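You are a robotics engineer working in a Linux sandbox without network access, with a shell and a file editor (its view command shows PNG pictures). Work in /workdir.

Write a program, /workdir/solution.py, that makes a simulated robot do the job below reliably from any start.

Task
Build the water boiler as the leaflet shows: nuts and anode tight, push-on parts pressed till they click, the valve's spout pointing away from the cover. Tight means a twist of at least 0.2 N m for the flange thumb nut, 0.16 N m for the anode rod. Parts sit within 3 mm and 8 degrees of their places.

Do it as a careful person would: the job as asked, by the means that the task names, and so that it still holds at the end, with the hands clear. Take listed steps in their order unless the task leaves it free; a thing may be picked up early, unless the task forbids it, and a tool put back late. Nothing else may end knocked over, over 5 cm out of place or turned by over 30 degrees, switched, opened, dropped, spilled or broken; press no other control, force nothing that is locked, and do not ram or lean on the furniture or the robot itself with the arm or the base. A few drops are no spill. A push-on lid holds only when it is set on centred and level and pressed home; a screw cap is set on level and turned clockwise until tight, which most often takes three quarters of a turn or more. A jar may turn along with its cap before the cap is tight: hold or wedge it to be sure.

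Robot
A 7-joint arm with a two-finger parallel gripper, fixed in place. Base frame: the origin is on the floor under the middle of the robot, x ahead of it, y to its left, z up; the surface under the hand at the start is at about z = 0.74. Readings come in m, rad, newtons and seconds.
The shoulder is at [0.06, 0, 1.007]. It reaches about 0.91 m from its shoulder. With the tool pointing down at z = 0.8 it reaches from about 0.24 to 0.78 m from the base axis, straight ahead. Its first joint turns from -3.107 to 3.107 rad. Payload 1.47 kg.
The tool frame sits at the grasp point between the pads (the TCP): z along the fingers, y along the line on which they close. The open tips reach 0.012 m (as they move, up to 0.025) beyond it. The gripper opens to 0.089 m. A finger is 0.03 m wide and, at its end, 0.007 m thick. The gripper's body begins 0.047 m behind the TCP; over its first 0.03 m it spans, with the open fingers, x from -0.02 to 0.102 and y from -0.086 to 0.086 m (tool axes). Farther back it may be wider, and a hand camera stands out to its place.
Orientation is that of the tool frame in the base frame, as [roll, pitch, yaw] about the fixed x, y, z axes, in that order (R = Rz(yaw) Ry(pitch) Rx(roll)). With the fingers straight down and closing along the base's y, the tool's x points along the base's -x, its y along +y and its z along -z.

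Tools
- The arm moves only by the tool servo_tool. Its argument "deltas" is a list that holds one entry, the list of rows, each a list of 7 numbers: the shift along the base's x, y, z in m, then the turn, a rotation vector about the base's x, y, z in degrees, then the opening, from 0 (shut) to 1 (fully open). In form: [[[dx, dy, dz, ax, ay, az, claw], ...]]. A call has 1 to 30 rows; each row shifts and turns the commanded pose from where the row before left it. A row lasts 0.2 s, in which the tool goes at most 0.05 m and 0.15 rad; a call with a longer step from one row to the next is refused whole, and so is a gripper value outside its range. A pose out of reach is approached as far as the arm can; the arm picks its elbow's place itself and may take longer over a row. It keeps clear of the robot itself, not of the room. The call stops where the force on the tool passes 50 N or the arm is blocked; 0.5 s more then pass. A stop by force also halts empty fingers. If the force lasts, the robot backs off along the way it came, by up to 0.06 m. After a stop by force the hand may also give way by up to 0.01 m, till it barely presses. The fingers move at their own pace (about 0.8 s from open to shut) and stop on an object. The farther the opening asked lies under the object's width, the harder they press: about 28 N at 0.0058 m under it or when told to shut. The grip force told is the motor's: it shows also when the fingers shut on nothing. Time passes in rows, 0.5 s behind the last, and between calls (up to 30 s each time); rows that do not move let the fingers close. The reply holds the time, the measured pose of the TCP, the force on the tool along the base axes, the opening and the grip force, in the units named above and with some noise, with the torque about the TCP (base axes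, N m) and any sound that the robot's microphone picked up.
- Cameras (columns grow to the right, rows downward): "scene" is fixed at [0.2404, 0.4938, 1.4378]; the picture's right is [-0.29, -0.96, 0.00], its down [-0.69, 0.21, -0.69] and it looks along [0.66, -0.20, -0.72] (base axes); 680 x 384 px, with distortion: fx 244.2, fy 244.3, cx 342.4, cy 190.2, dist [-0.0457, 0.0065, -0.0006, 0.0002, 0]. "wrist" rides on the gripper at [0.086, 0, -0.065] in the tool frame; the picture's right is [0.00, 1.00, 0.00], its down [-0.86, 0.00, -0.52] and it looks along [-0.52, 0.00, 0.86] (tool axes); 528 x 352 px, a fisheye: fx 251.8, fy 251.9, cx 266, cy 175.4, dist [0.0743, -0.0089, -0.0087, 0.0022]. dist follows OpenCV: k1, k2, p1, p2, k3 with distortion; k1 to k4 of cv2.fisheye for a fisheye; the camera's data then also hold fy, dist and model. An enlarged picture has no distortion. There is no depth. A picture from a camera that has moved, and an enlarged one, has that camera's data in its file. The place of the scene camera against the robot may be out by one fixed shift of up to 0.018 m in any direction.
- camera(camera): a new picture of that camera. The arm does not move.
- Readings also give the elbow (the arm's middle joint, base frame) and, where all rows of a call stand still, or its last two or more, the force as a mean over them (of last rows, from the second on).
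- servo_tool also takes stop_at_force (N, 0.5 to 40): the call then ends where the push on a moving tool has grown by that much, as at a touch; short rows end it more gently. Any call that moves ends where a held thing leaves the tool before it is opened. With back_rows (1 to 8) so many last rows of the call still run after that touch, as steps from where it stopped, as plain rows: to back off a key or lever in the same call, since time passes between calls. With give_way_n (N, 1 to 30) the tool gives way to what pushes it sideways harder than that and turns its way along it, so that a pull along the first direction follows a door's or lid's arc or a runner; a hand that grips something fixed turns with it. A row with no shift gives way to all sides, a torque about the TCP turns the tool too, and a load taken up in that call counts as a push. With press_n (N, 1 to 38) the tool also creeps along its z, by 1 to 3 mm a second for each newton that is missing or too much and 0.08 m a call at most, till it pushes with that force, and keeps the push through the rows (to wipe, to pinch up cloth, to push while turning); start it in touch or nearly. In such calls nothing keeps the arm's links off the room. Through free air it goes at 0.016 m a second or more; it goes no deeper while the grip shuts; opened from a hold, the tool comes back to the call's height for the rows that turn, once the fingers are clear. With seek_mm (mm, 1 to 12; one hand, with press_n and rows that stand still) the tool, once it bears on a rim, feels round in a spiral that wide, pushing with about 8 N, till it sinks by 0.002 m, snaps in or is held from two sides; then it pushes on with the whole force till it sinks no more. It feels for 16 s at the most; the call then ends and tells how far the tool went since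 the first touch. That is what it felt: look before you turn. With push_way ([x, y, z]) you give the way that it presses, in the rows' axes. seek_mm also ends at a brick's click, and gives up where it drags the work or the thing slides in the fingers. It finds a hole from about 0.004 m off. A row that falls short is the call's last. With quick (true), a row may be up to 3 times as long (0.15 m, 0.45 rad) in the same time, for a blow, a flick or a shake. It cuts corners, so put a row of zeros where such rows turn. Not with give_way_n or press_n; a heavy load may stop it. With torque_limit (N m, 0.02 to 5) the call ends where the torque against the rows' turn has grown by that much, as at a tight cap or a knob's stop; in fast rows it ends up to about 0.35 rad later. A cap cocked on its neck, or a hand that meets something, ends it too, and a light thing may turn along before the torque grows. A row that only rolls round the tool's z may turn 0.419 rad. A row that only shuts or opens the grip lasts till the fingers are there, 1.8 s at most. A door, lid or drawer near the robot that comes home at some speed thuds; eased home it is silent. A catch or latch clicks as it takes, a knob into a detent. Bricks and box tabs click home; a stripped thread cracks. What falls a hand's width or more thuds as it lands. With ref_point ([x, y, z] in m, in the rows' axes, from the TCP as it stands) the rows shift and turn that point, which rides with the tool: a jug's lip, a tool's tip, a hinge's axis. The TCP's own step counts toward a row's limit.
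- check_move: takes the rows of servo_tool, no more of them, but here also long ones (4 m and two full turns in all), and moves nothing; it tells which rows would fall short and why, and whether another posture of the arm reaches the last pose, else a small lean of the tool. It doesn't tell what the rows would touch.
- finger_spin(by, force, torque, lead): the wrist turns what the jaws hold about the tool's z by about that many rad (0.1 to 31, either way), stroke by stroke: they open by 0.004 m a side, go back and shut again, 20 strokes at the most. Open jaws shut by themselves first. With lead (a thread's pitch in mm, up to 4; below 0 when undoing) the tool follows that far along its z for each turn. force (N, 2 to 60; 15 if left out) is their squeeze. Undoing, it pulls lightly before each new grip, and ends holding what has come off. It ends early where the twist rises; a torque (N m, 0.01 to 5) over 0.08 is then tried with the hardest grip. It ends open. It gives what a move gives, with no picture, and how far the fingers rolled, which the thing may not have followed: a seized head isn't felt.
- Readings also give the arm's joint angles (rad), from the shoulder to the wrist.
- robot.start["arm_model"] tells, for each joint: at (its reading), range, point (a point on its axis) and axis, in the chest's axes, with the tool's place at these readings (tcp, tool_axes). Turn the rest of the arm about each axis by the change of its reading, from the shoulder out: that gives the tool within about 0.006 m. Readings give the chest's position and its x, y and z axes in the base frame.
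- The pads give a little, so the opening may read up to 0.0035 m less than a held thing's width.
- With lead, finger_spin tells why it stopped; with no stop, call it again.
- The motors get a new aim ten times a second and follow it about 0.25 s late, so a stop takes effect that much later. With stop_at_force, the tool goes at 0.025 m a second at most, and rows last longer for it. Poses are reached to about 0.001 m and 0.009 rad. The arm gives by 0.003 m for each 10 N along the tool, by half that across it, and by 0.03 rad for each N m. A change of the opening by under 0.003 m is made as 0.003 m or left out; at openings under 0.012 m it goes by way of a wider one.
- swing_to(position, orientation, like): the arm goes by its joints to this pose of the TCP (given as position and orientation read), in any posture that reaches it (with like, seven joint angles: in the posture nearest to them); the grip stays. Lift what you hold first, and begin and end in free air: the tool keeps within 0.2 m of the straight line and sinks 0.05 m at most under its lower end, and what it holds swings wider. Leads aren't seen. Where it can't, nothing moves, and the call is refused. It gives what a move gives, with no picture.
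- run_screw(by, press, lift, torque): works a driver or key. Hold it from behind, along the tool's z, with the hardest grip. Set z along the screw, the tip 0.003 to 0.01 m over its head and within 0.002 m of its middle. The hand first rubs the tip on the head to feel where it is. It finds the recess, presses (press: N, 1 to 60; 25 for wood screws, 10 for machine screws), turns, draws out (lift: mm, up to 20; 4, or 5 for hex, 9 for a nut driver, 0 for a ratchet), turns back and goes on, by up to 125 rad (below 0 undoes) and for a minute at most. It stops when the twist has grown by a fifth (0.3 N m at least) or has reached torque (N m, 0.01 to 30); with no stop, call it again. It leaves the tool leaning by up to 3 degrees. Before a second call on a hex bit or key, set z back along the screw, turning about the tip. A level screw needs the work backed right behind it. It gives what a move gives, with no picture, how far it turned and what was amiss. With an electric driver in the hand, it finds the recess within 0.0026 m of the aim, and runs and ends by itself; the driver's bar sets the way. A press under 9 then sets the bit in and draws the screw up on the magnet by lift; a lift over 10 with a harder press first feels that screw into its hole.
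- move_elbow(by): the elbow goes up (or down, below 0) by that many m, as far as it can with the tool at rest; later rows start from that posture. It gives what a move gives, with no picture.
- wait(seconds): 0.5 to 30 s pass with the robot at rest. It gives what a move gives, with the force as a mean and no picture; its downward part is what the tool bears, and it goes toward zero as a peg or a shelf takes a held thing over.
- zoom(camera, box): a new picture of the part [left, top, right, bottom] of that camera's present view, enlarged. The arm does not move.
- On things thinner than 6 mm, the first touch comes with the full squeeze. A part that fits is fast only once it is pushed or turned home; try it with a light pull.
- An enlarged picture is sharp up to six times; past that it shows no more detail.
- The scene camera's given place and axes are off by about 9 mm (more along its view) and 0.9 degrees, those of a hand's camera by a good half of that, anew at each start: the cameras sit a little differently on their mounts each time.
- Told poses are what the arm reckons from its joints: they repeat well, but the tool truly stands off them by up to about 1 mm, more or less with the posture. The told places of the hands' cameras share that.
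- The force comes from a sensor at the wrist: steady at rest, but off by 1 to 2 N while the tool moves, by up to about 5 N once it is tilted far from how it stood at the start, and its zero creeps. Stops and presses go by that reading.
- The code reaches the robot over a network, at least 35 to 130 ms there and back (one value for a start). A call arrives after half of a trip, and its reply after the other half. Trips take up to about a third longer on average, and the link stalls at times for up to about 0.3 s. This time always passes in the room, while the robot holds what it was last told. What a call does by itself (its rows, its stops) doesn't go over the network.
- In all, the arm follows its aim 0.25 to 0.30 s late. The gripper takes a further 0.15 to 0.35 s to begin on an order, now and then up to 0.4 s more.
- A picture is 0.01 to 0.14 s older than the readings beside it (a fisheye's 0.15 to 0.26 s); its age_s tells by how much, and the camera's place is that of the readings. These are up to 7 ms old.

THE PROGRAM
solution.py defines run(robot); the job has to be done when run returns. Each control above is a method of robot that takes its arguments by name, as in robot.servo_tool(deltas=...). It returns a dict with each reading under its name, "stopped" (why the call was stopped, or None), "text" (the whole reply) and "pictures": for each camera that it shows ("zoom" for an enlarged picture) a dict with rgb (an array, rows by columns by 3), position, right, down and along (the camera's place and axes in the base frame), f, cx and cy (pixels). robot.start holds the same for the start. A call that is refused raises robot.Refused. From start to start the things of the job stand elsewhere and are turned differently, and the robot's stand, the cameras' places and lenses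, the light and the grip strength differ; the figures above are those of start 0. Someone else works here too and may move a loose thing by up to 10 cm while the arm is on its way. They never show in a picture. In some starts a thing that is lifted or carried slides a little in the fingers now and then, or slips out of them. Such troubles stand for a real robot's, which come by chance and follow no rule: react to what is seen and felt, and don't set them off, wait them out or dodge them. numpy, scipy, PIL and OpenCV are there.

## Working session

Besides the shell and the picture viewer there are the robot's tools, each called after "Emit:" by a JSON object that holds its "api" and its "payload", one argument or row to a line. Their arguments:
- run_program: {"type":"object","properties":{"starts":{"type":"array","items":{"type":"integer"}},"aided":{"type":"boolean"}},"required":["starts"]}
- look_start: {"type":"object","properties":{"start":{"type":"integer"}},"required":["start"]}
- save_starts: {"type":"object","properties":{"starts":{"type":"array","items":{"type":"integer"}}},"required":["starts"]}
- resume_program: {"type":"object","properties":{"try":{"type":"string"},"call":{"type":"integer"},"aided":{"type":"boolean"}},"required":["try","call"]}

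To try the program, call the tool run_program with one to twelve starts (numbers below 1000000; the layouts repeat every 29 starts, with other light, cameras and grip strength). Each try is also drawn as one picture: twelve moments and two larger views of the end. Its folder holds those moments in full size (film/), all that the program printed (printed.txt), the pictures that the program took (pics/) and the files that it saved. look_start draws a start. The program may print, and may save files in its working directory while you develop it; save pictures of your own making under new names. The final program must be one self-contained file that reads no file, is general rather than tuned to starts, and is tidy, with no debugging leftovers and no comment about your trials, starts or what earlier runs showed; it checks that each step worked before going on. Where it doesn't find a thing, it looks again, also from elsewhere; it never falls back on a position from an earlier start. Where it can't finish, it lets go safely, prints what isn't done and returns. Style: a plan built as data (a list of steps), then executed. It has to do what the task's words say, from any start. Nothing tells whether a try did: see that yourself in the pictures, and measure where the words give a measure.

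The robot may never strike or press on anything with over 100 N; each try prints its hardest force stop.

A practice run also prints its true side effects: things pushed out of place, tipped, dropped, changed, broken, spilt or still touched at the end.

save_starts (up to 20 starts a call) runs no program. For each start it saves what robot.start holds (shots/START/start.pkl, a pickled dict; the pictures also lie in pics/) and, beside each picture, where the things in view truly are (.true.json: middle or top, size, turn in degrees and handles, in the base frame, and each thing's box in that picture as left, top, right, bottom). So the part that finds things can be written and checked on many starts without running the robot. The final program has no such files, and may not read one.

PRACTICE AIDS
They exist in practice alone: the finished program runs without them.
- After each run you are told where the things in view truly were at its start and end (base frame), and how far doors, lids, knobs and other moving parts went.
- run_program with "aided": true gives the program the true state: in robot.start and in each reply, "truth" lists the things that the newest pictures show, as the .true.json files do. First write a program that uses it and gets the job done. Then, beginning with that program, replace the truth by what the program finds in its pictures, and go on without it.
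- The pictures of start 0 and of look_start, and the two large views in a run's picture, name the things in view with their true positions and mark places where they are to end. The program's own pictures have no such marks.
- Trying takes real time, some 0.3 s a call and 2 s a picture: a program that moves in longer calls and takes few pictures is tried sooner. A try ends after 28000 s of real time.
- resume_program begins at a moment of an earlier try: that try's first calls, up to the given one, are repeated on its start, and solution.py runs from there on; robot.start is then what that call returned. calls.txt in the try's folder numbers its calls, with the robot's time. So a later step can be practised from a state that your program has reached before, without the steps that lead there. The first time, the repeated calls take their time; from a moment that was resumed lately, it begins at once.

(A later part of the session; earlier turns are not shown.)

```bash
cd /workdir && python3 ex/sim.py toppled new; cut -c1-260 data/sim_toppled_new.txt | sed 's/ h0\.[0-9]*//g'
```

```text
29 expo/layout 0.031728592831069796 carries 181 troubles 0 by joints 2
0 nut 1 R:nut[c11.0 t90 r0.48 in0.17 min0.17 e0] R:nut[c5.1 t0 r0.58 in0.27 min0.17 e0] P[c0.9 t0 r0.44 in0.20 min0.20 e0]
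0 pipe cap 3 R:pipe [c6.7 t90 r0.60 in0.15 min0.12 e1] R:pipe [c3.7 t0 r0.60 in0.15 min0.14 e1] P[c0.6 t0 r0.50 in0.29 min0.15 e0]
1 nut 2 R:nut[c8.1 t90 r0.51 in0.18 min0.07 e1] R:nut[c4.7 t0 r0.51 in0.18 min0.15 e1] P[c0.9 t0 r0.46 in0.21 min0.18 e0]
1 lamp 1 R:lamp[c7.4 t90 r0.51 in0.18 min0.10 e0] P[c6.6 t0 r0.45 in0.18 min0.15 e0]
2 nut 4 R:nut[c2.0 t180 r0.53 in0.18 min0.15 e1] R:nut[c13.0 t90 r0.42 in0.10 min0.10 e1] R:nut[c7.0 t0 r0.48 in0.14 min0.10 e2] P[c0.9 t0 r0.48 in0.19 min0.14 e1]
2 pipe cap 3 R:pipe [c4.7 t90 r0.56 in0.16 min0.11 e2] R:pipe [c4.6 t0 r0.56 in0.16 min0.15 e1] P[c0.6 t0 r0.59 in0.30 min0.16 e0]
3 nut 1 R:nut[c1.6 t180 r0.55 in0.17 min0.17 e1] R:nut[c10.5 t90 r0.55 in0.29 min0.17 e0] R:nut[c7.0 t0 r0.55 in0.29 min0.26 e0] P[c0.9 t0 r0.39 in0.18 min0.18 e0]
3 pipe cap 0 Jh(0.000) R:pipe [c6.9 t90 r0.58 in0.33 min0.27 e0] R:pipe [c4.3 t0 r0.58 in0.33 min0.27 e0] P[c0.6 t0 r0.53 in0.28 min0.28 e0]
4 nut 2 R:nut[c9.6 t180 r0.51 in0.18 min0.17 e0] R:nut[c11.0 t90 r0.60 in0.16 min0.16 e0] R:nut[c6.9 t0 r0.58 in0.16 min0.14 e1] P[c0.9 t0 r0.59 in0.28 min0.16 e0]
4 knob 3 R:knob[c5.3 t90 r0.44 in0.12 min0.08 e1] R:knob[c5.6 t0 r0.53 in0.16 min0.12 e1] P[c0.6 t0 r0.60 in0.31 min0.15 e1]
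5 nut 1 R:nut[c8.3 t90 r0.57 in0.22 min0.22 e0] R:nut[c6.7 t0 r0.57 in0.22 min0.15 e1] P[c0.9 t0 r0.41 in0.19 min0.19 e0]
5 knob 1 R:knob[c8.2 t90 r0.53 in0.23 min0.09 e1] R:knob[c5.1 t0 r0.53 in0.23 min0.23 e0] P[c0.7 t0 r0.43 in0.24 min0.23 e0]
6 nut 4 R:nut[c9.0 t90 r0.62 in0.15 min0.05 e2] R:nut[c5.1 t0 r0.55 in0.18 min0.11 e1] P[c0.9 t0 r0.47 in0.18 min0.18 e1]
6 lamp 1 R:lamp[c10.1 t90 r0.52 in0.14 min0.14 e0] P[c5.9 t0 r0.45 in0.16 min0.14 e1]
7 nut 3 R:nut[c8.3 t90 r0.59 in0.14 min0.07 e2] R:nut[c5.1 t0 r0.59 in0.14 min0.14 e1] P[c0.9 t0 r0.44 in0.21 min0.14 e0]
7 pipe cap 1 R:pipe [c4.4 t90 r0.58 in0.18 min0.17 e0] R:pipe [c4.3 t0 r0.58 in0.18 min0.17 e0] P[c0.6 t0 r0.49 in0.30 min0.18 e0]
8 nut 2 R:nut[c8.2 t90 r0.58 in0.15 min0.09 e1] R:nut[c5.3 t0 r0.58 in0.15 min0.15 e1] P[c0.9 t0 r0.60 in0.33 min0.15 e0]
8 knob 1 R:knob[c5.3 t90 r0.58 in0.23 min0.23 e0] R:knob[c5.2 t0 r0.58 in0.23 min0.17 e1] P[c0.7 t0 r0.55 in0.34 min0.23 e0]
9 nut 2 R:nut[c8.9 t90 r0.62 in0.14 min0.14 e1] R:nut[c5.7 t0 r0.62 in0.14 min0.12 e1] P[c0.9 t0 r0.48 in0.21 min0.14 e0]
9 lamp 1 R:lamp[c8.3 t90 r0.61 in0.15 min0.15 e0] P[c5.2 t0 r0.43 in0.19 min0.15 e0]
10 nut 2 R:nut[c8.7 t90 r0.46 in0.16 min0.03 e1] R:nut[c5.0 t0 r0.46 in0.16 min0.16 e1] P[c0.9 t0 r0.33 in0.11 min0.11 e1]
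10 pipe cap 0 R:pipe [c3.9 t90 r0.58 in0.35 min0.29 e0] R:pipe [c4.1 t0 r0.58 in0.35 min0.29 e0] P[c0.6 t0 r0.48 in0.32 min0.32 e0]
11 nut 3 R:nut[c10.3 t90 r0.58 in0.35 min0.06 e1] R:nut[c2.7 t90 r0.40 in0.17 min0.17 e0] R:nut[c6.1 t0 r0.40 in0.17 min0.16 e1] P[c1.1 t0 r0.28 in0.08 min0.08 e1]
11 anode cap 1 R:anode[c8.6 t90 r0.60 in0.31 min0.11 e1] R:anode[c4.5 t90 r0.58 in0.18 min0.18 e0] R:anode[c4.1 t0 r0.58 in0.18 min0.18 e1] P[c0.6 t0 r0.43 in0.24 min0.18 e0]
12 nut 2 R:nut[c6.3 t90 r0.62 in0.16 min0.16 e1] R:nut[c5.0 t0 r0.62 in0.16 min0.16 e1] P[c0.9 t0 r0.47 in0.21 min0.16 e0]
12 knob 0 R:knob[c4.9 t90 r0.58 in0.24 min0.16 e0] R:knob[c5.3 t0 r0.58 in0.24 min0.24 e0] P[c0.6 t0 r0.49 in0.25 min0.24 e0]
13 nut 3 R:nut[c11.4 t90 r0.66 in0.29 min0.04 e2] R:nut[c7.7 t0 r0.49 in0.16 min0.15 e1] P[c0.9 t0 r0.47 in0.18 min0.16 e1]
13 pipe cap 2 R:pipe [c5.0 t90 r0.56 in0.22 min0.04 e2] R:pipe [c4.8 t0 r0.56 in0.22 min0.22 e0] P[c0.6 t0 r0.58 in0.27 min0.22 e0]
14 nut 4 R:nut[c8.3 t90 r0.45 in0.15 min0.05 e1] R:nut[c7.1 t0 r0.45 in0.15 min0.08 e2] P[c0.9 t0 r0.39 in0.18 min0.15 e1]
14 anode cap 2 R:anode[c3.7 t90 r0.56 in0.16 min0.13 e1] R:anode[c3.8 t0 r0.56 in0.16 min0.14 e1] P[c0.6 t0 r0.46 in0.25 min0.16 e0]
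15 nut 0 R:nut[c9.7 t90 r0.56 in0.32 min0.32 e0] R:nut[c6.0 t0 r0.56 in0.32 min0.32 e0] P[c0.9 t0 r0.33 in0.18 min0.18 e0]
15 pipe cap 0 R:pipe [c7.6 t90 r0.56 in0.32 min0.32 e0] R:pipe [c4.1 t0 r0.56 in0.32 min0.32 e0] P[c0.6 t0 r0.46 in0.28 min0.28 e0]
16 nut 2 R:nut[c9.3 t90 r0.64 in0.15 min0.13 e1] R:nut[c8.8 t0 r0.64 in0.15 min0.13 e1] P[c0.9 t0 r0.39 in0.19 min0.15 e0]
16 knob 0 R:knob[c8.3 t90 r0.49 in0.24 min0.24 e0] R:knob[c5.0 t0 r0.49 in0.24 min0.22 e0] P[c0.6 t0 r0.43 in0.23 min0.23 e0]
17 nut 1 R:nut[c2.3 t180 r0.52 in0.16 min0.16 e1] R:nut[c10.8 t90 r0.55 in0.23 min0.16 e0] R:nut[c1.0 t90 r0.55 in0.23 min0.23 e0] R:nut[c4.8 t0 r0.55 in0.23 min0.22 e0] P[c0.9 t0 r0.42 in0.21 min0.21 e0]
17 knob 2 R:knob[c5.2 t90 r0.50 in0.17 min0.14 e1] R:knob[c5.4 t0 r0.50 in0.17 min0.14 e1] P[c0.6 t0 r0.45 in0.24 min0.17 e0]
18 nut 0 R:nut[c9.2 t90 r0.62 in0.33 min0.33 e0] R:nut[c6.2 t0 r0.60 in0.31 min0.31 e0] P[c0.9 t0 r0.47 in0.28 min0.28 e0]
18 pipe cap 1 R:pipe [c5.4 t90 r0.47 in0.18 min0.15 e0] R:pipe [c4.4 t0 r0.47 in0.18 min0.18 e0] P[c0.6 t0 r0.42 in0.20 min0.18 e0]
19 nut 0 R:nut[c9.4 t90 r0.59 in0.34 min0.32 e0] R:nut[c6.2 t0 r0.59 in0.34 min0.32 e0] P[c0.9 t0 r0.39 in0.17 min0.17 e0]
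19 knob 1 R:knob[c5.6 t90 r0.54 in0.19 min0.19 e0] R:knob[c5.3 t0 r0.54 in0.19 min0.19 e0] P[c0.6 t0 r0.41 in0.21 min0.19 e0]
20 nut 1 R:nut[c1.8 t180 r0.46 in0.17 min0.17 e0] R:nut[c9.1 t90 r0.58 in0.33 min0.17 e0] R:nut[c5.6 t0 r0.58 in0.33 min0.32 e0] P[c1.1 t0 r0.27 in0.07 min0.07 e1]
20 pipe cap 0 R:pipe [c4.0 t90 r0.52 in0.33 min0.28 e0] R:pipe [c4.2 t0 r0.52 in0.33 min0.33 e0] P[c0.6 t0 r0.47 in0.30 min0.30 e0]
21 nut 3 R:nut[c8.7 t90 r0.54 in0.12 min0.08 e1] R:nut[c8.9 t0 r0.54 in0.12 min0.12 e1] P[c0.9 t0 r0.48 in0.18 min0.12 e1]
21 lamp 2 R:lamp[c0.8 t180 r0.53 in0.15 min0.15 e1] R:lamp[c10.0 t90 r0.63 in0.19 min0.15 e1] R:lamp[c2.0 t90 r0.57 in0.23 min0.19 e0] P[c6.0 t0 r0.46 in0.17 min0.16 e1]
22 nut 3 R:nut[c8.4 t90 r0.59 in0.20 min0.03 e2] R:nut[c7.2 t0 r0.59 in0.20 min0.17 e1] P[c0.9 t0 r0.38 in0.19 min0.19 e0]
22 pipe cap 1 R:pipe [c3.8 t90 r0.45 in0.17 min0.16 e1] R:pipe [c4.5 t0 r0.45 in0.17 min0.17 e0] P[c0.6 t0 r0.55 in0.34 min0.17 e0]
23 nut 4 R:nut[c9.9 t90 r0.67 in0.14 min0.10 e2] R:nut[c4.8 t0 r0.58 in0.12 min0.12 e1] P[c0.9 t0 r0.69 in0.32 min0.12 e0]
23 anode cap 3 R:anode[c3.9 t90 r0.58 in0.14 min0.14 e1] R:anode[c4.8 t0 r0.58 in0.14 min0.13 e1] P[c0.6 t0 r0.52 in0.24 min0.14 e0]
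24 nut 2 R:nut[c8.2 t90 r0.56 in0.32 min0.08 e1] R:nut[c8.2 t0 r0.56 in0.32 min0.32 e0] P[c0.9 t0 r0.34 in0.18 min0.18 e0]
24 lamp 1 Jh(0.029) R:lamp[c9.7 t90 r0.43 in0.22 min0.08 e1] P[c5.4 t0 r0.33 in0.17 min0.17 e0]
25 nut 2 R:nut[c2.7 t180 r0.48 in0.16 min0.16 e0] R:nut[c12.3 t90 r0.66 in0.16 min0.16 e0] R:nut[c6.2 t0 r0.48 in0.16 min0.15 e1] P[c0.9 t0 r0.67 in0.31 min0.16 e0]
25 knob 1 R:knob[c5.9 t90 r0.56 in0.21 min0.16 e1] R:knob[c5.2 t0 r0.56 in0.21 min0.21 e0] P[c0.7 t0 r0.63 in0.35 min0.21 e0]
26 nut 1 R:nut[c12.0 t90 r0.63 in0.32 min0.32 e0] R:nut[c7.8 t0 r0.46 in0.15 min0.15 e0] P[c0.9 t0 r0.42 in0.18 min0.15 e0]
26 pipe cap 2 R:pipe [c4.4 t90 r0.54 in0.18 min0.10 e2] R:pipe [c4.1 t0 r0.54 in0.18 min0.18 e0] P[c0.6 t0 r0.52 in0.27 min0.18 e0]
27 nut 0 R:nut[c10.0 t90 r0.60 in0.30 min0.30 e0] R:nut[c5.2 t0 r0.60 in0.30 min0.30 e0] P[c0.9 t0 r0.39 in0.19 min0.19 e0]
27 anode cap 1 R:anode[c3.7 t90 r0.54 in0.18 min0.18 e0] R:anode[c4.0 t0 r0.54 in0.18 min0.18 e0] P[c0.6 t0 r0.44 in0.26 min0.18 e0]
28 nut 2 R:nut[c1.5 t180 r0.49 in0.17 min0.17 e0] R:nut[c6.8 t90 r0.69 in0.14 min0.14 e1] R:nut[c9.5 t0 r0.49 in0.17 min0.14 e1] P[c1.0 t0 r0.45 in0.18 min0.17 e0]
28 knob 3 R:knob[c7.4 t90 r0.54 in0.16 min0.06 e2] R:knob[c5.3 t0 r0.54 in0.16 min0.16 e0] P[c0.7 t0 r0.48 in0.22 min0.16 e0]
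```

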